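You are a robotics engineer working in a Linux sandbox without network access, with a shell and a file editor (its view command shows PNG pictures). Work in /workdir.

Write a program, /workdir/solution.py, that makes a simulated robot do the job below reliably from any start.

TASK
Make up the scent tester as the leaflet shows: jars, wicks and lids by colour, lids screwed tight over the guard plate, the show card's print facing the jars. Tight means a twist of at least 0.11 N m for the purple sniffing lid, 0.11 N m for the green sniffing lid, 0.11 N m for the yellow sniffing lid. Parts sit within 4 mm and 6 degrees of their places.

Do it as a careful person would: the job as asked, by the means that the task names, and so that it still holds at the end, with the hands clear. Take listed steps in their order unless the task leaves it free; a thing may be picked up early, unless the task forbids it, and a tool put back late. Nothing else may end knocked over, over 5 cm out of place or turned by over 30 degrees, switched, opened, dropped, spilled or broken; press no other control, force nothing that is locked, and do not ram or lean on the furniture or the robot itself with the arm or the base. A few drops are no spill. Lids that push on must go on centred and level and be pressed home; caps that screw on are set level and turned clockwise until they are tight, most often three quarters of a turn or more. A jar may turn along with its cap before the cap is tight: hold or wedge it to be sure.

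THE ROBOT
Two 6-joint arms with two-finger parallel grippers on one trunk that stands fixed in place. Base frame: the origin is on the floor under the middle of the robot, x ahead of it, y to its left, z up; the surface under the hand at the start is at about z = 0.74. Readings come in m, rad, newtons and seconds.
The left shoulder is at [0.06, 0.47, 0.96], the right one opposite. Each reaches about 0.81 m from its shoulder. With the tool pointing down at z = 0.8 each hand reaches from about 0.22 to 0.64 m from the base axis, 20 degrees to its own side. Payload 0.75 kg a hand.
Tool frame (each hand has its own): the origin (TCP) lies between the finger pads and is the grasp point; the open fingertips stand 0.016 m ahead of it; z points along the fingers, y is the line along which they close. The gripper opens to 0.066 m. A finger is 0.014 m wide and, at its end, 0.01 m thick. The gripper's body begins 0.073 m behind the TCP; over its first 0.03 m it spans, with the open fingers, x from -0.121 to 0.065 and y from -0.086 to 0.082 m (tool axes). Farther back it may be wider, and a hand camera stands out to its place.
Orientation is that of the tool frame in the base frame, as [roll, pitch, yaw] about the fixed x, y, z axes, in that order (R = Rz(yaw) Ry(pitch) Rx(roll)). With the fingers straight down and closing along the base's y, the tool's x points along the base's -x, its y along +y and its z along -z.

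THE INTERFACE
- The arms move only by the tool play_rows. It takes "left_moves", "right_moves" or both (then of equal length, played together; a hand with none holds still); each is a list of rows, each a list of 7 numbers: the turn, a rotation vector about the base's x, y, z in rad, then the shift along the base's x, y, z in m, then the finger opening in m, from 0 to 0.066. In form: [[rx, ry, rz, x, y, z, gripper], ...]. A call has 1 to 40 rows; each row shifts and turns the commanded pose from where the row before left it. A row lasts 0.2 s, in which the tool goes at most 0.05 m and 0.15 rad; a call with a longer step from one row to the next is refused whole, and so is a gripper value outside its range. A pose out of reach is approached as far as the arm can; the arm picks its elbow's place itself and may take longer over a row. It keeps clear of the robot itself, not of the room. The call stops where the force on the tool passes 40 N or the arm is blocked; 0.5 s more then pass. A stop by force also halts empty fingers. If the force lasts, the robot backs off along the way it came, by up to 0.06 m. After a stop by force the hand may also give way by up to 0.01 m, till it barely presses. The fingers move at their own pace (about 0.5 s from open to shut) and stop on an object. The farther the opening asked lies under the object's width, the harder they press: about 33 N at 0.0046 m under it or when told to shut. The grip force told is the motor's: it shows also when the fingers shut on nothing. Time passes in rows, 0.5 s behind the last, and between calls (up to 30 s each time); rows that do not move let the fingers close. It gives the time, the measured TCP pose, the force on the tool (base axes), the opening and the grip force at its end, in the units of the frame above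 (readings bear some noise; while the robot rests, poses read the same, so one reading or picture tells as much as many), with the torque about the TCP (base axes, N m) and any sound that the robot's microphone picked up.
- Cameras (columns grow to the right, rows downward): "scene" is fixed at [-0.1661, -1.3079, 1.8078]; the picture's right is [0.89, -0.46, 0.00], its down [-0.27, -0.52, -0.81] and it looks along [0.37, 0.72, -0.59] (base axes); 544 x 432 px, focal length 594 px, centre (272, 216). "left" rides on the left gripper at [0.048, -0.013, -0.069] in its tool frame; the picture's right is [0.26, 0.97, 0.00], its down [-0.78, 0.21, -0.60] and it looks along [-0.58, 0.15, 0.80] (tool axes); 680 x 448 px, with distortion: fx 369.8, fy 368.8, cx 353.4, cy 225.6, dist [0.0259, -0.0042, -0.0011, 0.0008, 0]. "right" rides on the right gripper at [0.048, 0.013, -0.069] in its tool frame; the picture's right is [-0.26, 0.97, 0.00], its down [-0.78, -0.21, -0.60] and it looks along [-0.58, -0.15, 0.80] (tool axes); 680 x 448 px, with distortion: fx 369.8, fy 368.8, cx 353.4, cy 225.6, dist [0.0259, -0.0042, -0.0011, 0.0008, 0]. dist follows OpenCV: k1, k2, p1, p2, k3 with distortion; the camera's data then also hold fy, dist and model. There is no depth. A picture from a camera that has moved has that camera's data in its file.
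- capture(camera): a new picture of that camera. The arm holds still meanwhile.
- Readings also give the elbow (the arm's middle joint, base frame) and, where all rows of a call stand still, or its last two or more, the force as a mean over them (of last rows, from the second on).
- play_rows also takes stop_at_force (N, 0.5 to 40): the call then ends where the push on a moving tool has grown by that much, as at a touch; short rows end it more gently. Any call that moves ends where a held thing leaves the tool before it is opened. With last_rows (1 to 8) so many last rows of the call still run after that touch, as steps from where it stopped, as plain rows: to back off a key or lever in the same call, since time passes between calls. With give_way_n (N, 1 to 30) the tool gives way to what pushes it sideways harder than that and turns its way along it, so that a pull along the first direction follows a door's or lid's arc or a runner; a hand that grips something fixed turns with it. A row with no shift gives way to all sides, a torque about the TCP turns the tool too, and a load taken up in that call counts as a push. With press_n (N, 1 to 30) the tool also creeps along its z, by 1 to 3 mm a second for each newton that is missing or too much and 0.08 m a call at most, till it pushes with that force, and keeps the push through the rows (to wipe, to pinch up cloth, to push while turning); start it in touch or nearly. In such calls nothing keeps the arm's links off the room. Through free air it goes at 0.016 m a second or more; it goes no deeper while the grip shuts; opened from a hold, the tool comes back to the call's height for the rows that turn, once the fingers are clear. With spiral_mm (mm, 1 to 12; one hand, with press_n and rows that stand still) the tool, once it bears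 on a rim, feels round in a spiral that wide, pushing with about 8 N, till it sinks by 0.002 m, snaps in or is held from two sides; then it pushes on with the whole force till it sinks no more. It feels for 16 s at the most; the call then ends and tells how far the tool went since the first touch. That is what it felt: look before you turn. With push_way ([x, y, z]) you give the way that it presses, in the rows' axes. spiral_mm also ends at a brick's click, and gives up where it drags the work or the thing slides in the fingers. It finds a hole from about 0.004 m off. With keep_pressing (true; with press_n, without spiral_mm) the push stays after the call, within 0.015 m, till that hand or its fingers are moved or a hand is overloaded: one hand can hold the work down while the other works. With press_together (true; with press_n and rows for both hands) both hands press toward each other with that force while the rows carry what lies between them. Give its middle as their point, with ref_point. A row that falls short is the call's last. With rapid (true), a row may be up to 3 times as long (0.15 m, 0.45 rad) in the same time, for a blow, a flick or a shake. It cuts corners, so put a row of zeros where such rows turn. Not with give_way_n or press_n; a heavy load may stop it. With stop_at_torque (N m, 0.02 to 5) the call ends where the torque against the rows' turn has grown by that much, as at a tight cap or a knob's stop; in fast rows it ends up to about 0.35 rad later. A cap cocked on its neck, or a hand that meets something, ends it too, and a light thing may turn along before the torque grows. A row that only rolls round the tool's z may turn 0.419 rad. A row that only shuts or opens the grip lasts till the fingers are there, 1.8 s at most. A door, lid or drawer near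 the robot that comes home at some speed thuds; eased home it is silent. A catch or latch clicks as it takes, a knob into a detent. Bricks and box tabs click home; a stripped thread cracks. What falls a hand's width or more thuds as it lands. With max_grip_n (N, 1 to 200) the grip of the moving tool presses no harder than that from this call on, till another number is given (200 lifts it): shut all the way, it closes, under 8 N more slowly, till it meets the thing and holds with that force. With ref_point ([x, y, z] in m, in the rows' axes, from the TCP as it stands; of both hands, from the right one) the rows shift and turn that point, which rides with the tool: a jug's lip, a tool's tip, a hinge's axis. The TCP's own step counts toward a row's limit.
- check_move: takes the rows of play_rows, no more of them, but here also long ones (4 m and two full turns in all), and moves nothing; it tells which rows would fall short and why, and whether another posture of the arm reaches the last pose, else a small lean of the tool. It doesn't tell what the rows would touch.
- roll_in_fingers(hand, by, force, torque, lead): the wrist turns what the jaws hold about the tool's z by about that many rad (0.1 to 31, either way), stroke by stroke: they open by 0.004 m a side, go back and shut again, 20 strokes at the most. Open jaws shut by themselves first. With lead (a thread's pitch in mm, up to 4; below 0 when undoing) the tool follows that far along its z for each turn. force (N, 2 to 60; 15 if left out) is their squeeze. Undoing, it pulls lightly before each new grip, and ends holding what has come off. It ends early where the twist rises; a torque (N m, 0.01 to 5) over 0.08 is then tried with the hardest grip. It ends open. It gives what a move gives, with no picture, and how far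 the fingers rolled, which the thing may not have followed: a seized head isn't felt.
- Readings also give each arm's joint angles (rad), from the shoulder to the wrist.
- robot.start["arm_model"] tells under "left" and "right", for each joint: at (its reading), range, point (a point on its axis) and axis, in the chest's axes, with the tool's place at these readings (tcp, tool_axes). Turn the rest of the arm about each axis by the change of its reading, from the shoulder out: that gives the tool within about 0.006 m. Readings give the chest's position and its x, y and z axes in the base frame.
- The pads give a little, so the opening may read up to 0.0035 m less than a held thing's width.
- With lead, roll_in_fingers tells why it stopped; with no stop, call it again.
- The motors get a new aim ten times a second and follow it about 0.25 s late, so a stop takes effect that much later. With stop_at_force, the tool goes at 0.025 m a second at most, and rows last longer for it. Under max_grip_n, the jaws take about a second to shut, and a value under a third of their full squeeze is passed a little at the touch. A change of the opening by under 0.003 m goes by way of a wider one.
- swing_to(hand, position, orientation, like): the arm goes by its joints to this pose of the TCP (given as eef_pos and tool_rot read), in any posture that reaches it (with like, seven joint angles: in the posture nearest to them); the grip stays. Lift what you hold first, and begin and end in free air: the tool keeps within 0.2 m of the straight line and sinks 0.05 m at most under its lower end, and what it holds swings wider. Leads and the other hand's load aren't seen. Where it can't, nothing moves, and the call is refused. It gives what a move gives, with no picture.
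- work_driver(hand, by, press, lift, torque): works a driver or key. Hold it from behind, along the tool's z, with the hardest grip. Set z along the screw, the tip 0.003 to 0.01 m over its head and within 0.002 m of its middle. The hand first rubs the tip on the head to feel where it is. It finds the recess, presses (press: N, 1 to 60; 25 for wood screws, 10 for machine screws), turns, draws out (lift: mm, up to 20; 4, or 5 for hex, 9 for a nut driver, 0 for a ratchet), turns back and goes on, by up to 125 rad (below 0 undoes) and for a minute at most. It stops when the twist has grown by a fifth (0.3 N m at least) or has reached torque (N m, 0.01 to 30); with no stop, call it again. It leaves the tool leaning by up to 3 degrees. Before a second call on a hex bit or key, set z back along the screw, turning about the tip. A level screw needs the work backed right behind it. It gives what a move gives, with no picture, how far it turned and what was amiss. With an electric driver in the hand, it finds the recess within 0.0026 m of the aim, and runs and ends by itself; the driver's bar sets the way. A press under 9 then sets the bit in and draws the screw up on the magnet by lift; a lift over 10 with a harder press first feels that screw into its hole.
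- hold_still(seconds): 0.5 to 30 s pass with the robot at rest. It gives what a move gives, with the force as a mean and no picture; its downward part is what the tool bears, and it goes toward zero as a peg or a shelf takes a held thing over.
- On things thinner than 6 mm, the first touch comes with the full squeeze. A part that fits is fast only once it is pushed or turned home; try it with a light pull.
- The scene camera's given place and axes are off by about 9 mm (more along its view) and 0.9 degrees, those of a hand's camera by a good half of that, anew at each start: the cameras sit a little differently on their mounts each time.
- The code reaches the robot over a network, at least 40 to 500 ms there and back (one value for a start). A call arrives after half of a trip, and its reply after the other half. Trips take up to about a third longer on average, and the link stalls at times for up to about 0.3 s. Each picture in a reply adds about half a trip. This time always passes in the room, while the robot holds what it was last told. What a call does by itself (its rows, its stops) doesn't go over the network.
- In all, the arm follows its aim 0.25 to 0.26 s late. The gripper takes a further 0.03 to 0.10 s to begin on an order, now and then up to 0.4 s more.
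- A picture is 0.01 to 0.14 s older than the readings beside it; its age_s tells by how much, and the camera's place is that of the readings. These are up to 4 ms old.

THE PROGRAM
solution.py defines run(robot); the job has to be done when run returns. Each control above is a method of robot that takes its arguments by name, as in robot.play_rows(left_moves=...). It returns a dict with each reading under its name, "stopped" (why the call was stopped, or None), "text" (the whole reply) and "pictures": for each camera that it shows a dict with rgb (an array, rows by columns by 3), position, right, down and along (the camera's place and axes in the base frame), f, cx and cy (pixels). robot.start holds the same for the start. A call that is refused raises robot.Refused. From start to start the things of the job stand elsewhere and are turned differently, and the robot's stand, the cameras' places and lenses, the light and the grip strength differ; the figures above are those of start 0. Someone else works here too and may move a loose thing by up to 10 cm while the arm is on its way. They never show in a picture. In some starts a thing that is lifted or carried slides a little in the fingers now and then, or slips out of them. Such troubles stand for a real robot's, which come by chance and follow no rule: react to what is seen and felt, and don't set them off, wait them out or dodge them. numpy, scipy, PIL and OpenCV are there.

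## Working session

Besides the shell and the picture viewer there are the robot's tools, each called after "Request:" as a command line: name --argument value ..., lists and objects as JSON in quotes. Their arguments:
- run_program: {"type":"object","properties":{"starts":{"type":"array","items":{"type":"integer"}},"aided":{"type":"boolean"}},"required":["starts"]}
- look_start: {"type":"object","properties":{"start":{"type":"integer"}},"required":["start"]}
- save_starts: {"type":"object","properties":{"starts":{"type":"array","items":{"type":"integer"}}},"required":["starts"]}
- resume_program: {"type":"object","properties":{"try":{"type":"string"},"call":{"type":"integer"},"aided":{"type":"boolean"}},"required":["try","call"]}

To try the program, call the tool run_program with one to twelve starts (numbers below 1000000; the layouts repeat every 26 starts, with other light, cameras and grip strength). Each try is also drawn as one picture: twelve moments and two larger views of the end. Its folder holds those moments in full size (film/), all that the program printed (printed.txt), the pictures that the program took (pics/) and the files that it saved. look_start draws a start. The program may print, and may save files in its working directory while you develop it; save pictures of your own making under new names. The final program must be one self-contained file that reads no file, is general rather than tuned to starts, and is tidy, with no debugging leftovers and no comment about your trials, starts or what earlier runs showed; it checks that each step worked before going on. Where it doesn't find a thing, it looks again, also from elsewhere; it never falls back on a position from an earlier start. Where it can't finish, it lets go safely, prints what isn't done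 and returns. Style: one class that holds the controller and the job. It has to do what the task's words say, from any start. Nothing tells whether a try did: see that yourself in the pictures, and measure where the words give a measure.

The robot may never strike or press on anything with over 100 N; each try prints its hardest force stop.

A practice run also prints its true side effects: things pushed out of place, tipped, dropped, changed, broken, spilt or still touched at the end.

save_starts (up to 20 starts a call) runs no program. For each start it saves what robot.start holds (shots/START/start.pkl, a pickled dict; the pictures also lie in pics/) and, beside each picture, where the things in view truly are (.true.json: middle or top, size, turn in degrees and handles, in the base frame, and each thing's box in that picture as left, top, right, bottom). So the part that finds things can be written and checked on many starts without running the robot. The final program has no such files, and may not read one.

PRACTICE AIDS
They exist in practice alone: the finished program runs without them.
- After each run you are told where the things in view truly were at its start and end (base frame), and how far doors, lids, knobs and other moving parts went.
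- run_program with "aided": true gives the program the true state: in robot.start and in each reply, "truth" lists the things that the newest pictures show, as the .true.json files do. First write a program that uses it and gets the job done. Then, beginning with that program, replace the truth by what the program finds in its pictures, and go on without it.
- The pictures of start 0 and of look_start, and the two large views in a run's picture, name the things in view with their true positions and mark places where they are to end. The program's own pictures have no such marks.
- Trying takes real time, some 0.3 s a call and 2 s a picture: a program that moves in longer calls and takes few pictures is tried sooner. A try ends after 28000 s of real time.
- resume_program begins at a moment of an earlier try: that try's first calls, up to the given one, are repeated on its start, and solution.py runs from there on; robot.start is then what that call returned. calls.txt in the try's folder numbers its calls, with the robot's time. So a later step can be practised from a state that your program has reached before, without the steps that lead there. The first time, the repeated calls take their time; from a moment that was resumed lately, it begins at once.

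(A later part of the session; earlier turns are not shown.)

View /workdir/runs/055_start600026/film.png

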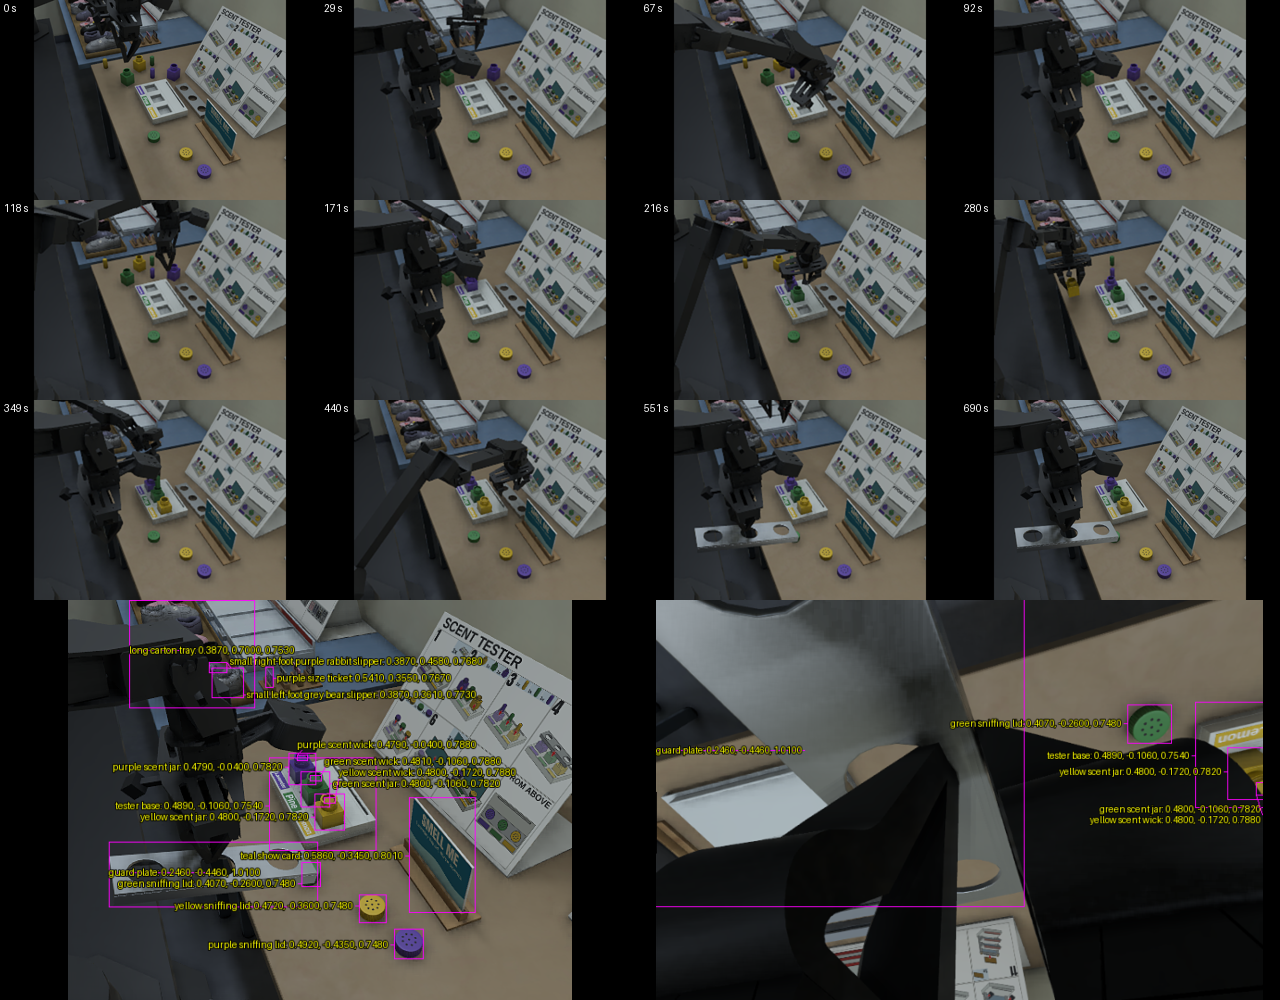

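```bash
cd /workdir/dev; ls; wc -l src/*; cat build.py; grep -n "    def " /workdir/solution.py
```

```text
air.py
ba0.py
build.py
cal0.py
cal1.py
cal2.py
card.py
carve.py
carve2.py
chk.py
col0.py
col1.py
drop.py
dry.py
e1.py
e10.py
e2.py
e3.py
e4.py
e5.py
e6.py
e7.py
e8.py
e9.py
ed.py
fg0.py
fg1.py
final_049.py
final_053.py
fit0.py
fr0.py
fr1.py
fr2.py
fr3.py
hooks.py
kin.py
lay.py
lg.sh
mont.py
mp.py
old
pm.py
pm2.py
rv.py
src
src_019
src_025
src_035
src_036
src_037
src_038
src_039
src_044
src_049
src_053
sumry.sh
sv.py
t11.py
t12.py
t12b.py
t12c.py
t43.py
t8.py
t_air.py
t_base.py
t_c.py
t_c3.py
t_cal5.py
t_card.py
t_card2.py
t_card3.py
t_card4.py
t_dim.py
t_el.py
t_fr.py
t_ho.py
t_id.py
t_kin.py
t_m.py
t_mv.py
t_n.py
t_pl2.py
t_pl3.py
t_pl4.py
t_pl5.py
t_plan.py
t_plate.py
t_ps.py
t_ps2.py
t_self.py
t_st.py
t_top.py
t_vis.py
t_vis1.py
t_vis2.py
t_vis3.py
t_vis4.py
t_x.py
vis0.py
x1.py
x2.py
x3.py
x4.py
x5.py
xlib.py
   202 src/a_geom.py
   311 src/b_shapes.py
   106 src/c_pictures.py
   198 src/d_arms.py
   338 src/e_seeing.py
   106 src/f_calib.py
   240 src/g_plan.py
   445 src/h_handle.py
  1946 total
import glob,sys
def source(): return ''.join(open(f).read() for f in sorted(glob.glob('/workdir/dev/src/[a-z]_*.py')))
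if __name__=='__main__':
    open('/workdir/solution.py','w').write(source()+''.join('\n'+open(f).read() for f in sys.argv[1:]))
625:    def __init__(self, robot):
649:    def anchor(self, hand):
663:    def tool(self, hand, joints=None):
668:    def joints_for(self, hand, pose):
672:    def note(self, reply):
681:    def play(self, hand, aims, rest=2, **options):
701:    def has_lost_hold(self, hand):
705:    def follow(self, hand, waypoints, pace=0.04, free=True, lift=1.0):
733:    def slopes(self, hand, joints, point):
738:    def correction(self, hand, goal, point):
753:    def error(self, hand, goal, point=(0, 0, 0)):
756:    def settle(self, hand, goal, point, tolerance, height=2.5 * MM, tries=4):
768:    def slide(self, hand, goal, pace=0.012, free=True):
775:    def relax(self, hand):
780:    def fingers(self, hand, width, force=FULL_GRIP):
784:    def shortfall(self, hand, way, points):
790:    def travel(self, hand, goal):
812:    def park(self, hand):
816:    def is_parked(self, hand):
821:    def look(self, hand):
830:    def develop(self, view):
846:    def others(self, ignored):
849:    def bystanders(self, thing):
852:    def holder_of(self, thing):
855:    def loose_parts(self):
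858:    def visible_edges(self, thing, pose, view):
890:    def fit(self, thing, views, start, spread, pivot=None, reaches=(14, 8, 4, 2.5, 2), nudge=(0, 0, 0, 0, 0, 0)):
928:    def evidence(self, thing, view, colour):
942:    def candidates(self, thing, views, rest, low, high, count=3):
950:        def score(places, fill):
987:    def put(self, thing, pose):
1001:    def locate(self, thing, views, low=WORK_AREA[0], high=WORK_AREA[1]):
1021:    def locate_fallen(self, part, views, least):
1034:    def locate_leaflet(self, views):
1045:    def survey_poses(self, hand, attempt):
1053:    def survey(self):
1086:    def map_table(self, views):
1094:    def watch(self, view):
1106:    def sight(self, thing, view, spread=NEAR):
1132:    def second_view(self, hand):
1140:    def measure_held(self, hand, views):
1159:    def solve_calibration(self, sightings):
1167:        def unpack(values, hand):
1188:    def see_base(self, hand, whites):
1197:        def refine(pose):
1220:    def viewpoints(self, hand, target, distances):
1229:    def calibrate_arm(self, hand, attempt, sightings):
1251:    def calibrate(self):
1265:    def hand_cloud(self, hand):
1268:    def droop(self, hand):
1273:    def moving_points(self, hand):
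1285:    def gaps(self, tools, points, ignored, other_hand=None):
1303:    def strain(self, hand, tools):
1310:    def grasp_cost(self, hand, thing, tools, opening):
1324:    def holds(self, hand, thing):
1331:    def present_hold(self, hand):
1336:    def picks(self, hand, thing):
1351:    def holding_costs(self, thing, pose, holds):
1361:    def placing_costs(self, thing, holds):
1380:    def cheapest(legs, price):
1386:    def free_places(self, thing, lying=False):
1401:    def plan_by_table(self, thing, firsts, seconds, best, lying=False):
1417:    def shared_room(self, thing, giving, taking):
1423:    def plan_by_air(self, thing, firsts, seconds, best):
1447:    def plan(self, thing):
1472:    def plan_stroke(self, lid):
1490:    def plan_onlooker(self, hand, thing, descent=0.0):
1505:    def goal(self, part):
1509:    def is_home(self, part):
1519:    def take_hold(self, hand, thing, grip, width):
1527:    def grasp(self, hand, thing, grasp):
1550:    def lift(self, hand):
1557:    def pick(self, hand, thing, grasp):
1565:    def release(self, hand):
1573:    def withdraw(self, hand):
1581:    def set_down(self, hand, place):
1609:    def hand_over(self, hand, plan):
1625:    def line_up(self, hand, spin, hover):
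1650:    def height_over(self, hand, home):
1653:    def jiggle(self, hand, home):
1669:    def sink(self, hand, home, height, limit):
1677:    def lower(self, hand, home):
1695:    def slot_in(self, hand):
1719:    def fit_in(self, hand):
1738:    def check_seat(self, hand, part, spread=RELEASED):
1752:    def wrist_torque(self, hand):
1756:    def along_thread(self, lid, stroke, way):
1764:    def twist(self, hand, tools):
1769:    def grip_lid(self, hand, lid, tool, force):
1780:    def wind_back(self, hand, tools):
1787:    def screw(self, lid):
1816:    def mend(self, lid):
1836:    def measure_lid(self, hand, lid):
1845:    def unscrew(self, lid):
1865:    def is_done(self, part):
1868:    def advance(self, part):
1882:    def carry(self, part):
1899:    def recover(self):
1912:    def persist(self, step, finished, patience):
1928:    def retire(self, hand):
1934:    def run(self):
```

```bash
cd /workdir/dev; cat src/g_plan.py
```

```text
    # ------------------------------------------------------------ planning

    def hand_cloud(self, hand):
        return apply(self.tool(hand), hand_points(round(self.arms[hand].opening, 3))[:, :3])

    def droop(self, hand):
        """How far a corner of a card that is held off its middle would sink if it swung in the fingers."""
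        arm = self.arms[hand]
        return 1.2 * abs((inv(arm.grip) @ shift(z=PINCH))[0, 3]) if arm.held.kind == "card" else 0.0

    def moving_points(self, hand):
        """Points all over a hand and its load, in the tool's frame, each with the room that it needs."""
        arm = self.arms[hand]
        points = hand_points(round(max(arm.opening, arm.width), 3))
        if arm.held:
            form = arm.held.shape
            load = apply(arm.grip, np.vstack([form.corners[::1 + len(form.corners) // 40], form.edges.point[::12]]))
            if self.droop(hand) > 5 * MM:
                load = np.vstack([load, load - self.droop(hand) * self.tool(hand)[2, :3]])
            points = np.vstack([points, np.c_[load, np.zeros(len(load))]])
        return points

    def gaps(self, tools, points, ignored, other_hand=None):
        """For each tool pose, the room between its points and the table, each thing and the other hand."""
        cloud, margin = apply(tools, points[:, :3]), 0.045
        obstacles = [(apply(thing.pose, thing.shape.corners),
                      partial(clearance, pose=thing.pose, pieces=thing.shape.pieces)) for thing in self.others(ignored)]
        if other_hand is not None:
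            obstacles.append((other_hand, lambda near: cKDTree(other_hand).query(near)[0] - 0.012))
        gaps = np.full((len(tools), len(obstacles) + 1), margin - points[:, 3].max())
        gaps[:, 0] = (cloud[..., 2] - TABLE - points[:, 3]).min(1)
        lowest, highest = cloud.min(0), cloud.max(0)
        for column, (corners, distance) in enumerate(obstacles, 1):
            low, high = corners.min(0) - margin, corners.max(0) + margin
            some = np.flatnonzero(((highest > low) & (lowest < high)).all(1))
            rows, near = np.nonzero(((cloud[:, some] > low) & (cloud[:, some] < high)).all(2))
            if len(rows):
                np.minimum.at(gaps[:, column], rows, distance(cloud[rows, some[near]]) - points[some[near], 3])
        return gaps

    def strain(self, hand, tools):
        """How awkward tool poses are for an arm; infinite where it can't reach them."""
        joints = self.joints_for(hand, tools)
        margin = joint_margin(joints)
        twist = 0.12 * joints[..., 3] ** 2 + 0.06 * joints[..., 5] ** 2
        return np.where(margin > 0, 0.12 / (abs(margin) + 0.04) + twist, np.inf)

    def grasp_cost(self, hand, thing, tools, opening):
        """The cost of holding a thing with these tool poses, with the ways there and away."""
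        cost = self.strain(hand, tools)
        for away in (backed_off(tools), shift(z=thing.guide + 1.5 * HOVER) @ tools):
            excess = (-joint_margin(self.joints_for(hand, away))).clip(0)
            cost += np.where(excess < 0.07, (excess / 0.025) ** 2, np.inf)
        rows = np.flatnonzero(np.isfinite(cost))
        for part in np.array_split(rows, len(rows) // 200 + 1) if len(rows) else []:
            gaps = np.minimum(*(self.gaps(backed_off(tools[part], back), hand_points(round(opening, 3)), thing)
                                for back in (0, 0.6 * BACK_OFF)))
            crowding = ((0.011 - gaps[:, 1:]).clip(0) / 0.006) ** 2
            cost[part] += np.where(gaps.min(1) > 0.5 * MM, crowding.sum(1), np.inf)
        return cost

    def holds(self, hand, thing):
        """The ways in which a hand can hold a thing: a row of tool poses for each family of grasps."""
        table = thing.grasps
        first = table.members[:, 0]
        return Record(hand=hand, tools=table.held[table.members], opening=table.opening[first],
                      cost=table.cost[first], grasp=first)

    def present_hold(self, hand):
        arm = self.arms[hand]
        return Record(hand=hand, tools=arm.held.shape.alike[None] @ inv(arm.grip),
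                      opening=np.array([arm.opening + 0.012]), cost=np.zeros(1), grasp=[None])

    def picks(self, hand, thing):
        """The holds, each with its best grasp on the thing as it lies, and that one's cost."""
        table, holds = thing.grasps, self.holds(hand, thing)
        pose = shift(z=max(TABLE - apply(thing.pose, thing.shape.corners)[:, 2].min(), 0)) @ thing.pose
        tools = pose @ table.pick
        failures = sum(norm(difference(tools, tried) * (1, 1, 1, 15, 15, 15), axis=1) < 0.35 for tried in thing.tried)
        cost = table.cost + 1.5 * failures ** 2
        for opening in set(table.opening):
            rows = table.opening == opening
            cost[rows] += self.grasp_cost(hand, thing, tools[rows], opening)
        order = np.lexsort((cost, table.family))
        holds.grasp = order[np.unique(table.family[order], return_index=True)[1]]
        holds.cost = cost[holds.grasp]
        return holds

    def holding_costs(self, thing, pose, holds):
        """What each tool pose of the holds costs on the thing at a pose."""
        cost = np.full(holds.tools.shape[:2], np.inf)
        for opening in set(holds.opening):
            rows = (holds.opening == opening) & np.isfinite(holds.cost)
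            if rows.any():
                tools = pose @ holds.tools[rows].reshape(-1, 4, 4)
                cost[rows] = self.grasp_cost(holds.hand, thing, tools, opening).reshape(-1, cost.shape[1])
        return cost

    def placing_costs(self, thing, holds):
        """The same at a part's place, where the camera should look down on the base.

        The plate is not to be seen edge-on, a lid needs room for a first twist,
        and the card goes in best when it is held by its middle."""
        goal, cameras = self.goal(thing), holds.tools @ self.arms[holds.hand].mount
        cost = self.holding_costs(thing, goal, holds)
        if thing.kind == "plate":
            cost += BLIND * (0.04 - cameras[..., 2, 3]).clip(0) / 0.01
        if thing.kind == "lid":
            cost += np.minimum(np.roll(cost, 2, 1), 5)
        if thing.kind == "card":
            cost += ((holds.tools @ shift(z=PINCH))[..., 0, 3] / 0.022) ** 2
        cameras = shift(z=thing.guide + HOVER) @ goal @ cameras
        x, y, z = np.moveaxis(apply(inv(cameras) @ self.base.pose, self.base.shape.edges.point[::8]), -1, 0)
        shown = ((abs(x) < 0.85 * z) & (y > -0.58 * z) & (y < -0.28 * z)).sum(-1)
        return cost + BLIND * (1 - shown / 25).clip(0) + 20 * (0.6 + holds.tools[..., 2, 2]).clip(0)

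    @staticmethod
    def cheapest(legs, price):
        """The plan that goes straight, with the hold that costs least once price is added."""
        options = [(holds.cost + price(holds).min(1), holds) for holds in legs]
        costs, holds = min(options, key=lambda option: option[0].min())
        return Record(cost=costs.min(), hand=holds.hand, grasp=holds.grasp[costs.argmin()], stop=None, taker=None)

    def free_places(self, thing, lying=False):
        """Places on the table where a thing can be set down between two holds, and how cramped each is."""
        form, step = thing.shape, 0.04 if lying else 0.02
        yaws = np.arange(0, 2 * np.pi / (1 if lying else form.symmetry), np.pi / (12 if thing.kind == "plate" else 6))
        x, y, yaw = grid(np.arange(0.3, 0.7, step), np.arange(-0.4, 0.4, step), yaws)
        poses = shift(x, y, TABLE) @ turn("z", yaw) @ (thing.rests[1] if lying else np.eye(4))
        sides = ConvexHull(np.vstack([self.table_top, apply(self.base.pose, self.base.shape.corners)[:, :2]])).equations
        corners = apply(poses, form.corners[::1 + len(form.corners) // 40])[..., :2]
        beyond = (corners @ sides[:, :2].T + sides[:, 2]).max((1, 2))
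        poses, beyond = poses[beyond < 0.015], beyond[beyond < 0.015]
        points = apply(poses, form.edges.point[::4])
        room = np.min([clearance(points, other.pose, other.shape.pieces).min(1) for other in self.others(thing)], 0)
        cramped = 20 * (0.045 - room).clip(0) + 150 * (0.02 - room).clip(0) + 100 * beyond.clip(0)
        return poses[room > 0.009], cramped[room > 0.009]

    def plan_by_table(self, thing, firsts, seconds, best, lying=False):
        """Improves on the best plan, if it can, by a stop on the table between a first and a second hold."""
        stops, cramped = self.free_places(thing, lying)
        least = cramped + DETOUR
        for legs in (firsts, seconds) if len(stops) else ():
            costs = [holds.cost + self.strain(holds.hand, stops[:, None, None] @ holds.tools).min(2) for holds in legs]
            least = least + np.hstack(costs).min(1)
        for count, stop in enumerate(np.argsort(least)[:120]):
            if best.cost <= least[stop] + 0.05 * count:
                break
            price = partial(self.holding_costs, thing, stops[stop])
            plan, onward = self.cheapest(firsts, price), self.cheapest(seconds, price)
            plan.cost, plan.stop = plan.cost + onward.cost + cramped[stop] + DETOUR, stops[stop]
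            best = min(best, plan, key=lambda plan: plan.cost)
        return best

    def shared_room(self, thing, giving, taking):
        """The room that two hands leave each other as one comes to a thing and the other leaves it."""
        points, distances = hand_points(OPEN), np.array([[0], [BACK_OFF / 2], [BACK_OFF]])
        return min(self.gaps(backed_off(moving, distances), points, thing, apply(still, points[:, :3])).min()
                   for moving, still in ((giving, taking), (taking, giving)))

    def plan_by_air(self, thing, firsts, seconds, best):
        """Improves on the best plan, if it can, by passing the thing from one hand to the other."""
        x, y, z, yaw = grid((0.36, 0.42), (-0.06, 0, 0.06), (0.12, 0.17), np.arange(0, 2 * np.pi, np.pi / 6))
        stops = shift(x, y, TABLE + z) @ turn("z", yaw)
        low = 40 * (0.18 - z)
        for giver in firsts:
            taker = next(holds for holds in seconds if holds.hand != giver.hand)
            giving, taking = (holds.cost + self.strain(holds.hand, stops[:, None] @ holds.tools[:, 0])
                              for holds in (giver, taker))
            costs = giving[:, :, None] + taking[:, None] + low[:, None, None] + DETOUR
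            wrists = [apply(holds.tools[:, 0], [(0, 0, -0.07)])[:, 0] for holds in (giver, taker)]
            totals = np.where(norm(wrists[0][:, None] - wrists[1], axis=2) > 0.125, costs.min(0), np.inf)
            for given, taken in zip(*np.unravel_index(totals.argsort(None)[:1500], totals.shape)):
                if totals[given, taken] >= best.cost:
                    break
                stop = stops[costs[:, given, taken].argmin()]
                tool = stop @ taker.tools[taken]
                room = self.shared_room(thing, stop @ giver.tools[given, 0], tool[0])
                cost = totals[given, taken] + (max(0.03 - room, 0) / 0.01) ** 2
                if room > 0.01 and cost < best.cost and np.isfinite(self.grasp_cost(taker.hand, thing, tool, OPEN)[0]):
                    best = Record(cost=cost, hand=giver.hand, grasp=giver.grasp[given], stop=stop,
                                  taker=taker.grasp[taken])
        return best

    def plan(self, thing):
        """The hand and the grasp that take a part home, or to a stop on its way where it is grasped anew.

        A toppled part may first have to be laid down another way round, and the card to be passed there and back.
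        With no way at all, the cost is infinite."""
        holder = self.holder_of(thing)
        firsts = [self.present_hold(holder)] if holder else [self.picks(hand, thing) for hand in HANDS]
        seconds = [self.holds(hand, thing) for hand in HANDS]
        for holds in seconds:
            holds.cost = holds.cost + self.placing_costs(thing, holds).min(1)
        best = self.cheapest(firsts, partial(self.placing_costs, thing))
        best.cost += thing.misses ** 2 if holder else 0
        if best.cost > sum(min(holds.cost.min() for holds in legs) for legs in (firsts, seconds)) + DETOUR + 1:
            if thing.kind != "card":
                best = self.plan_by_table(thing, firsts, seconds, best)
            if thing.kind == "card" or thing.kind == "plate" and best.cost > 8 * DETOUR:
                best = self.plan_by_air(thing, firsts, seconds, best)
        if np.isinf(best.cost) and thing.kind == "card":
            best = self.plan_by_air(thing, firsts, [self.holds(hand, thing) for hand in HANDS], best)
        if np.isinf(best.cost) and len(thing.rests) > 1:
            for holds in seconds:
                holds.cost = np.where(holds.tools[:, 0, 2, 2] < -0.55, np.minimum(holds.cost, 4 * DETOUR), holds.cost)
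            best = self.plan_by_table(thing, firsts, seconds, best, lying=True)
        return best

    def plan_stroke(self, lid):
        """The hand that best turns a lid, and its tool poses through one clockwise stroke, from the lid's foot.

        An arm that stays stretched doesn't keep its height, and would lift the jar."""
        options = []
        for hand, tilt in product(HANDS, TILTS[(TILTS >= 0) & (TILTS < 0.7)]):
            azimuths = azimuth_from(hand, lid.pose[:3, 3]) + np.arange(2.5, -2.55, -0.1)
            stroke = shift(z=(10.5 + 3 * np.sin(tilt)) * MM) @ pointing_down(azimuths, tilt) @ shift(z=-PINCH)
            tools = shift(*(self.base.pose @ lid.home)[:3, 3]) @ stroke
            cost = self.grasp_cost(hand, lid, tools, 0.056)
            bounds = np.flatnonzero(np.diff(np.r_[0, cost < 1.6, 0])).reshape(-1, 2)
            cost += 7 * (0.88 - self.joints_for(hand, tools)[:, 2]).clip(0)
            options += [(40 / (end - start - 1) + (tilt / 0.45) ** 2 + cost[start:end].mean(), hand, stroke[start:end])
                        for start, end in bounds if end - start > 5]
        if not options:
            raise RuntimeError(f"no hand has room to turn the {lid.name}")
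        return min(options, key=lambda option: option[0])[1:]

    def plan_onlooker(self, hand, thing, descent=0.0):
        """A tool pose from which a free hand sees the face of a thing that the other one is to lower by a descent."""
        target, other = thing.pose[:3, 3] + (0.015 - descent) * UP, self.hand_cloud(OTHER[hand])
        tools = self.viewpoints(hand, target, (0.24, 0.28, 0.32))
        tools = tools[self.gaps(tools, hand_points(OPEN), None, np.vstack([other, other - descent * UP])).min(1) > 0.03]
        if not len(tools):
            raise RuntimeError(f"the {hand} hand has no room to look at the {thing.name}")
        sight = (tools @ self.arms[hand].mount)[:, :3, 3] - target
        distance = norm(sight, axis=1)
        facing = sight @ thing.pose[:3, :3] @ thing.shape.face / distance
        merit = np.minimum(abs(facing), 0.6) + 0.1 * (facing > 0) - abs(sight[:, 2] / distance - 0.65) - 1.5 * distance
        return tools[(merit - 0.1 * self.strain(hand, tools)).argmax()]
```

```bash
cd /workdir/dev; cat src/h_handle.py
```

```text
    # ------------------------------------------------------------ handling

    def goal(self, part):
        """Where a part is let go."""
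        return self.base.pose @ part.home @ shift(z=part.drop)

    def is_home(self, part):
        """Tells whether a part sits in its place; a lid may still have to be screwed down."""
        if part.seat is None:
            return False
        errors = difference(part.seat, part.home @ part.shape.alike)
        error = errors[abs(errors[:, 2]).argmin()]
        askew = norm(error[:2] if part.shape.symmetry == ROUND else error[:3])
        height = error[5] - np.clip(error[5], 0, part.drop if part.kind == "lid" else 0)
        return norm(error[3:5]) < 3.5 * MM and abs(height) < 3 * MM and askew < part.slant

    def take_hold(self, hand, thing, grip, width):
        """Notes that a thing rides with a hand from now on."""
        arm = self.arms[hand]
        if not self.holder_of(thing):
            thing.origin = thing.pose
        arm.held, arm.grip, arm.gripped = thing, grip, min(arm.opening, width - MM)
        thing.seat, thing.missed_at, thing.misses, thing.turned, thing.tight = None, None, 0, 0.0, False

    def grasp(self, hand, thing, grasp):
        """Goes to a thing, measuring it on the way, and shuts the fingers on it."""
        arm, table = self.arms[hand], thing.grasps
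        pinch, planned = (0, 0, PINCH), thing.pose
        spread = (OTHER_EYE if self.holder_of(thing) else RELEASED if thing.seat is not None
                  else IN_HOLDER if thing.kind == "card" else NEAR)
        arm.width = OPEN
        self.travel(hand, backed_off(thing.pose @ table.pick[grasp]))
        for distance in (0.022, 0.0):
            view = self.look(hand)
            self.sight(thing, view, spread)
            self.watch(view)
            if norm(difference(thing.pose, planned) * (1, 1, 1, 15, 15, 15)) > 0.15:
                raise RuntimeError(f"the {thing.name} has moved")
            arm.width = table.opening[grasp]
            goal = backed_off(thing.pose @ table.pick[grasp], distance)
            self.slide(hand, backed_off(goal, MM))
            self.settle(hand, goal, pinch, 1.2 * MM, 2 * MM + distance / 10, 3)
        self.fingers(hand, 0.0)
        if not -4.5 * MM < arm.opening - table.width[grasp] < 4 * MM or arm.opening < 0.5 * MM:
            raise RuntimeError(f"the fingers did not shut on the {thing.name}")
        self.take_hold(hand, thing, inv(table.held[grasp]), table.width[grasp])

    def lift(self, hand):
        """Lifts what the hand has taken hold of, and sees how it hangs."""
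        self.slide(hand, shift(z=0.06 if self.arms[hand].held.kind == "card" else 0.035) @ self.tool(hand))
        if self.droop(hand) > 0.02:
            self.travel(hand, shift(z=self.droop(hand) - 0.01) @ self.tool(hand))
        self.measure_held(hand, [self.look(hand)])

    def pick(self, hand, thing, grasp):
        """Takes a thing up; if that fails, the grasp stays on record, so that another one is preferred."""
        thing.tried.append(thing.pose @ thing.grasps.pick[grasp])
        self.park(OTHER[hand])
        self.grasp(hand, thing, grasp)
        self.lift(hand)
        thing.tried.clear()

    def release(self, hand):
        """Lets go and draws back."""
        arm = self.arms[hand]
        self.relax(hand)
        arm.held = None
        self.fingers(hand, min(arm.opening + (0.009 if 0.005 < arm.opening < 0.012 else 0.016), OPEN))
        self.withdraw(hand)

    def withdraw(self, hand):
        """Draws the hand back, by a way that the other hand leaves free, and opens it."""
        tool, other = self.tool(hand), cKDTree(self.hand_cloud(OTHER[hand]))
        ways = [backed_off(tool, np.array([[0.008], [0.018], [0.033], [BACK_OFF]]), rise) for rise in (1, 0.4, 0)]
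        way = max(ways, key=lambda way: min(other.query(apply(way, hand_points(OPEN)[:, :3]))[0].min(), 0.03))
        self.follow(hand, self.joints_for(hand, way), 0.012)
        self.fingers(hand, OPEN)

    def set_down(self, hand, place):
        """Lets the held thing go at a place; where the hand can't do so, at a free one, or else where it came from."""
        arm, thing, hold = self.arms[hand], self.arms[hand].held, self.present_hold(hand)
        places, cramped = self.free_places(thing)
        order = np.argsort(cramped + self.strain(hand, places[:, None] @ hold.tools[0]).min(1))
        for place in [place, *places[order[:40]]]:
            costs = self.holding_costs(thing, place, hold)[0]
            if np.isfinite(costs.min()):
                place = place @ thing.shape.alike[costs.argmin()]
                break
        else:
            place = thing.origin
            if joint_margin(self.joints_for(hand, place @ inv(arm.grip))) < -0.06:
                raise RuntimeError(f"there is no room to set the {thing.name} down")
        self.park(OTHER[hand])
        self.travel(hand, shift(z=0.03) @ place @ inv(arm.grip))
        view = self.look(hand)
        self.watch(view)
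        with suppress(RuntimeError):
            self.measure_held(hand, [view])
        home = place @ inv(arm.grip)
        self.settle(hand, shift(z=1.5 * HOVER) @ home, arm.grip[:3, 3], 2 * MM)
        self.slide(hand, shift(z=-0.003) @ home, pace=0.005, free=False)
        rested = shift(*thing.pose[:2, 3] - place[:2, 3]) @ place
        self.release(hand)
        thing.pose = rested
        self.sight(thing, self.look(hand))

    def hand_over(self, hand, plan):
        """Passes the held thing to the other hand, which first has a look at it."""
        thing, taker = self.arms[hand].held, OTHER[hand]
        self.park(taker)
        self.travel(hand, plan.stop @ inv(self.arms[hand].grip))
        self.travel(taker, self.plan_onlooker(taker, thing))
        views = [self.look(hand), self.look(taker)]
        self.measure_held(hand, views)
        self.sight(thing, views[1], OTHER_EYE)
        if self.shared_room(thing, self.tool(hand), thing.pose @ thing.grasps.pick[plan.taker]) < 0.006:
            raise RuntimeError(f"the {thing.name} hangs so that the hands would meet")
        self.grasp(taker, thing, plan.taker)
        self.release(hand)
        self.park(hand)
        self.measure_held(taker, [self.look(taker)])

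    def line_up(self, hand, spin, hover):
        """Holds the thing over its place, measuring both anew till they agree. Gives the tool's pose at home.

        The holding hand sees the card edge-on, so the other one tells how it lies along the slot, while well clear."""
        arm, thing = self.arms[hand], self.arms[hand].held
        for _ in range(4):
            view, grip = self.look(hand), arm.grip
            self.sight(self.base, view, ACROSS_SLOT if thing.kind == "card" and hover == HOVER else NEAR)
            if thing.kind != "card":
                self.measure_held(hand, [view])
            elif hover > HOVER:
                self.measure_held(hand, [view, self.second_view(OTHER[hand])])
            if norm(difference(arm.grip, grip)[:3]) > 8 * DEG:
                raise RuntimeError(f"the {thing.name} has swung in the fingers")
            home = self.goal(thing) @ spin @ inv(arm.grip)
            above = shift(z=thing.guide + hover) @ home
            error = self.error(hand, above, arm.grip[:3, 3])
            if norm(error[3:]) > 0.025:
                self.slide(hand, above)
            precision = 1.5 if hover > HOVER else 1.0 if thing.kind in ("jar", "wick") else 0.65
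            self.settle(hand, above, arm.grip[:3, 3], precision * MM, tries=5)
            if norm(error[3:5]) < hover / 4 and abs(error[5]) < 0.7 * hover and norm(error[:3]) < 1.5 * DEG:
                break
        return home

    def height_over(self, hand, home):
        return -self.error(hand, home, self.arms[hand].grip[:3, 3])[5]

    def jiggle(self, hand, home):
        """Circles the foot of a held thing that bears on a rim, while its aim goes a little deeper and toward home.

        The upper arm is aimed far enough down that it doesn't ride up."""
        arm = self.arms[hand]
        x, y, _ = 1.5 * self.error(hand, home, arm.grip[:3, 3])[3:].clip(-2 * MM, 2 * MM)
        slope = self.slopes(hand, arm.joints, arm.grip[:3, 3]) / LEEWAY[:, None]
        wanted = (0, 0, 0, x, y, -1.3 * MM) / LEEWAY
        change = np.linalg.solve(slope.T @ slope + np.diag(JOINT_STRIDE ** -2.0), slope.T @ wanted)
        sag, play = lags(arm.joints)
        change[1] = max(change[1], (arm.joints - sag + 0.7 * play - arm.aim)[1])
        share = np.linspace(0, 1, 21)[1:, None]
        swings = np.sin(2 * np.pi * (share * (2.5, 0, 0, 0, 2.5, 1.5) + (0, 0, 0, 0, 0.25, 0))) * JIGGLE
        swell = np.sqrt(np.sin(np.pi * share).clip(0))
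        self.play(hand, arm.aim + np.minimum(2 * share, 1) * change + swell * swings, rest=1)

    def sink(self, hand, home, height, limit):
        """Lowers the held thing gently toward a height over home; tells whether it gets under limit."""
        self.slide(hand, shift(z=height) @ home, pace=0.005, free=False)
        for _ in range(3):
            if self.height_over(hand, home) > limit:
                self.jiggle(hand, home)
        return self.height_over(hand, home) <= limit

    def lower(self, hand, home):
        """Sinks the held thing into its place, and starts a lid on its thread; tells whether it got there."""
        thing = self.arms[hand].held
        entries = [(3.5, 2.2)] if thing.kind in ("lid", "card") else [(6, 3.3), (10, 6)]
        for depth, least in entries:
            if not self.sink(hand, home, thing.guide - depth * MM, thing.guide - least * MM):
                return False
        if thing.kind == "card":
            return self.slot_in(hand)
        if thing.kind == "lid":
            self.sink(hand, home, -MM, 3 * MM)
            turns = about(self.goal(thing)[:3, 3], turn("z", np.linspace(0, -0.5, 5)[1:]))
            self.twist(hand, shift(z=-2 * MM) @ turns @ home)
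            thing.turned = 0.5
            return True
        return (self.sink(hand, home, -2 * MM, 4 * MM)
                and (self.height_over(hand, home) < 2 * MM or self.sink(hand, home, -6 * MM, 2.5 * MM)))

    def slot_in(self, hand):
        """Sinks the card from its slot's mouth to the floor while the other hand looks on; tells whether it got there.

        The card swings in the fingers if one end bears on the rim; it is then drawn toward its lower end.
        Once it has been pushed down, it may drop the last of the way."""
        arm, card, aside, pushes = self.arms[hand], self.arms[hand].held, 0.0, 0
        for _ in range(6):
            self.measure_held(hand, [self.look(hand), self.second_view(OTHER[hand])])
            goal = self.goal(card)
            _, swing, _, along, _, height = as_step(inv(goal) @ card.pose)
            higher_end = height + CARD_HALF_WIDTH * MM * abs(swing)
            if higher_end < (2.5 + 1.5 * pushes) * MM:
                return True
            entered = higher_end < card.guide - 4 * MM
            if entered:
                aside, pushes = 0.0, pushes + 1
            elif abs(swing) > 1.2 * DEG:
                aside += 1.5 * MM * np.sign(swing)
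                draw = goal @ shift(aside - along, 0, 0.5 * MM) @ inv(goal)
                self.slide(hand, draw @ self.tool(hand), pace=0.005, free=False)
            target = -2.5 * MM if entered else card.guide - 8 * MM
            self.sink(hand, goal @ shift(aside) @ inv(arm.grip), target, target + 4.5 * MM)
        return False

    def fit_in(self, hand):
        """Sets the held part in its place, lets go and checks that it sits there."""
        arm, thing = self.arms[hand], self.arms[hand].held
        spin = thing.shape.alike[self.placing_costs(thing, self.present_hold(hand)).argmin()]
        self.park(OTHER[hand])
        height = thing.guide + 2.5 * HOVER + self.droop(hand)
        self.travel(hand, shift(z=height) @ self.goal(thing) @ spin @ inv(arm.grip))
        if thing.kind == "card":
            self.travel(OTHER[hand], self.plan_onlooker(OTHER[hand], thing, self.droop(hand)))
            self.line_up(hand, spin, 2.5 * HOVER)
        thing.misses += 1
        home = self.line_up(hand, spin, HOVER)
        if not self.lower(hand, home):
            self.slide(hand, shift(z=thing.guide + HOVER - self.height_over(hand, home)) @ self.tool(hand))
            raise RuntimeError(f"the {thing.name} won't go into its place")
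        self.release(hand)
        thing.seat = thing.home @ shift(z=thing.drop if thing.kind == "lid" else 0) @ spin
        self.check_seat(OTHER[hand] if thing.kind == "card" else hand, thing)

    def check_seat(self, hand, part, spread=RELEASED):
        """Makes sure that a part sits in its place. Of a lid, the height is measured as well."""
        self.put(self.base, self.base.pose)
        view, seat = self.look(hand), part.seat
        self.sight(self.base, view, OTHER_EYE if part.kind == "card" else NEAR)
        if part.kind == "lid" or self.fit(part, [view], part.pose, SEATED).share < 0.75:
            self.sight(part, view, spread)
        if not self.is_home(part):
            raise RuntimeError(f"the {part.name} doesn't sit right")
        if part.kind != "lid":
            self.put(part, self.base.pose @ seat)

    # ------------------------------------------------------------ screwing

    def wrist_torque(self, hand):
        """The torque against a clockwise turn, as the last joint's motor feels it."""
        return -np.dot(self.reply[hand + "_moment"], self.tool(hand)[:3, 2])

    def along_thread(self, lid, stroke, way):
        """The tool poses of a stroke as the lid sinks (way 1) or rises (way -1) on its thread."""
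        turned = np.clip(lid.turned + way * 0.1 * np.arange(len(stroke)), 0, 4 * np.pi)
        x, y, z = self.goal(lid)[:3, 3]
        heights = z - turned / (2 * np.pi) * THREAD_PITCH * MM
        raised = max(lid.pose[2, 3] - heights[0] - 2 * MM, 0.0)
        return shift(x, y, heights + raised) @ stroke[::way]

    def twist(self, hand, tools):
        """Turns a held lid through tool poses. The upper arm is hardly led upward, as that would lift the jar."""
        way = self.joints_for(hand, tools)
        self.follow(hand, way, free=False, lift=min(50 * (way[0, 1] - way[:, 1].min()), 0.6))

    def grip_lid(self, hand, lid, tool, force):
        """Shuts the fingers on a lid that sits on its jar."""
        arm = self.arms[hand]
        arm.width = 0.056
        if norm(self.error(hand, tool)[3:]) > 0.008:
            self.slide(hand, backed_off(tool, MM))
        self.settle(hand, tool, (0, 0, PINCH), 1.0 * MM, 1.5 * MM)
        self.fingers(hand, 0.0, force)
        if abs(arm.opening - lid.grasps.width[0]) > 3 * MM:
            raise RuntimeError(f"the fingers did not shut on the {lid.name}")

    def wind_back(self, hand, tools):
        """Lets go of a lid and goes back through the tool poses that have turned it."""
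        self.relax(hand)
        self.fingers(hand, 0.056)
        if len(tools):
            self.follow(hand, self.joints_for(hand, shift(z=2 * MM) @ tools[::-1]))

    def screw(self, lid):
        """Turns a lid clockwise, stroke by stroke, till two fresh holds in a row meet the twist of a tight lid.

        A stroke also ends where the fingers begin to walk off the lid, or to lift it."""
        hand, stroke = self.plan_stroke(lid)
        firm = 0
        self.park(OTHER[hand])
        self.travel(hand, backed_off(shift(*lid.pose[:3, 3]) @ stroke[0], 0.03))
        while firm < 2 and lid.turned < 4 * 2 * np.pi:
            self.check_seat(hand, lid, ON_THREAD)
            tools = self.along_thread(lid, stroke, 1)
            self.grip_lid(hand, lid, tools[0], LID_GRIP + np.clip(2 * (lid.turned - 4.5 * np.pi), 0, 12))
            done, met, strayed = 0, False, False
            while done < len(tools) - 1 and not met and not strayed:
                part = tools[done + 1:done + (2 if firm and done < 6 else 4 if lid.turned > 3.5 * np.pi else 10)]
                self.twist(hand, shift(z=-MM) @ part)
                done, lid.turned = done + len(part), lid.turned + 0.1 * len(part)
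                met = self.wrist_torque(hand) > TIGHT
                error = self.error(hand, part[-1], (0, 0, PINCH))
                strayed = norm(error[3:5]) > 3 * MM or error[5] < -4 * MM
            firm = firm + 1 if met else 0
            self.wind_back(hand, tools[:done if firm < 2 else 0])
        self.withdraw(hand)
        self.check_seat(hand, lid, ON_THREAD)
        lid.tight = firm == 2 and lid.seat[2, 3] < (THREAD_END + 2.5) * MM
        if not lid.tight:
            self.mend(lid)
            raise RuntimeError(f"the {lid.name} has not run down tight on its thread")

    def mend(self, lid):
        """Draws a lid that sits badly toward its place; if it doesn't then drop home, takes it off.

        Its jar may have ridden up with the plate, which then hangs on the rim of another neck."""
        hand, stroke = self.plan_stroke(lid)
        hold = stroke[len(stroke) // 2]
        self.park(OTHER[hand])
        self.travel(hand, backed_off(shift(*lid.pose[:3, 3]) @ hold, 0.03))
        self.measure_lid(hand, lid)
        height, start = lid.seat[2, 3], shift(*lid.pose[:3, 3]) @ hold
        pull = (self.goal(lid) - lid.pose)[:2, 3].clip(-4 * MM, 4 * MM)
        self.grip_lid(hand, lid, start, FULL_GRIP)
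        for share in (1.5, 2.5, 3.5):
            self.slide(hand, shift(*share * pull) @ start, pace=0.005, free=False)
        self.wind_back(hand, [])
        self.withdraw(hand)
        self.measure_lid(hand, lid)
        if not self.is_home(lid) or lid.seat[2, 3] > height - 1.5 * MM:
            self.unscrew(lid)

    def measure_lid(self, hand, lid):
        """Measures a lid that has been moved on its jar, whether it is still where it was or has dropped back."""
        view = self.look(hand)
        self.sight(self.base, view)
        starts = [lid.pose, self.goal(lid), self.base.pose @ lid.home]
        best = best_of([self.fit(lid, [view], start, RELEASED * (1, 1, 0.01, 1, 1, 1)) for start in starts])
        if best.share > 0.5:
            self.put(lid, best.pose)

    def unscrew(self, lid):
        """Turns a lid back off its thread and lifts it, so that it can be set on anew."""
        hand, stroke = self.plan_stroke(lid)
        lid.turned = min(lid.turned, 4.5 * np.pi)
        self.park(OTHER[hand])
        self.travel(hand, backed_off(shift(*lid.pose[:3, 3]) @ stroke[-1], 0.03))
        while True:
            self.measure_lid(hand, lid)
            tools = self.along_thread(lid, stroke, -1)
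            self.grip_lid(hand, lid, tools[0], FULL_GRIP)
            self.twist(hand, shift(z=MM) @ tools[1:])
            lid.turned -= 0.1 * (len(tools) - 1)
            if lid.turned < -0.5:
                break
            self.wind_back(hand, tools[:-1])
        self.take_hold(hand, lid, inv(tools[-1]) @ self.goal(lid), lid.grasps.width[0])
        self.lift(hand)

    # ------------------------------------------------------------ the job

    def is_done(self, part):
        return self.is_home(part) and (part.tight or part.kind != "lid")

    def advance(self, part):
        """Takes the next step toward a part's being done."""
        if self.unsurveyed or self.base.pose is None or part.pose is None:
            self.survey()
            if part.pose is None or self.base.pose is None:
                self.patience -= 3
                raise RuntimeError(f"the {(part if part.pose is None else self.base).name} is nowhere to be seen")
        elif self.is_home(part):
            self.screw(part)
        elif part.turned and part.seat is not None and norm((part.seat - part.home)[:2, 3]) < 15 * MM:
            self.mend(part)
        else:
            self.carry(part)

    def carry(self, part):
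        """Takes the next step of a part's way to its place."""
        plan, holder = self.plan(part), self.holder_of(part)
        if np.isinf(plan.cost):
            self.unsurveyed = True
            if holder and part.kind != "card":
                self.set_down(holder, part.origin)
            raise RuntimeError(f"no way was found to take the {part.name} to its place")
        if not holder:
            self.pick(plan.hand, part, plan.grasp)
        elif plan.stop is None:
            self.fit_in(holder)
        elif plan.taker is None:
            self.set_down(holder, plan.stop)
        else:
            self.hand_over(holder, plan)

    def recover(self):
        """After a hitch: notes what has left the fingers, and gets the hands clear of the things."""
        for hand, arm in self.arms.items():
            if self.has_lost_hold(hand):
                arm.held.missed_at, arm.held.pose = arm.held.pose[:2, 3], None
                arm.held, self.unsurveyed = None, True
            if arm.held and self.tool(hand)[2, 3] < 0.95:
                self.slide(hand, shift(z=0.03) @ self.tool(hand))
            elif not arm.held and self.tool(hand)[2, 3] < 0.95:
                self.release(hand)
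            elif not arm.held and arm.width < OPEN:
                self.fingers(hand, OPEN)

    def persist(self, step, finished, patience):
        """Repeats a step till finished says so, through so many hitches at most; tells whether it came to that."""
        self.patience = patience
        for _ in range(3 * patience):
            if finished() or self.patience <= 0:
                break
            try:
                if self.shaken:
                    self.shaken = False
                    self.recover()
                step()
            except Exception as hitch:
                print(f"Hitch: {hitch}.")
                self.patience, self.shaken = self.patience - 1, True
        return finished()

    def retire(self, hand):
        """Sets down what a hand still holds, and takes the hand out of the way."""
        if self.arms[hand].held:
            self.set_down(hand, self.arms[hand].held.origin)
        self.park(hand)

    def run(self):
        """Does the parts in the leaflet's order, and goes on to none before the last one is done."""
        ready = self.persist(self.calibrate, lambda: self.calibrated, 5)
        for part in self.parts:
            ready = ready and self.persist(partial(self.advance, part), partial(self.is_done, part), 10)
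        for hand in HANDS:
            self.persist(partial(self.retire, hand), partial(self.is_parked, hand), 3)
        undone = [part.name for part in self.parts if not self.is_done(part)]
        print("Not done: " + ", ".join(undone) + "." if undone else "The scent tester is made up.")


def run(robot):
    ScentTester(robot).run()
```

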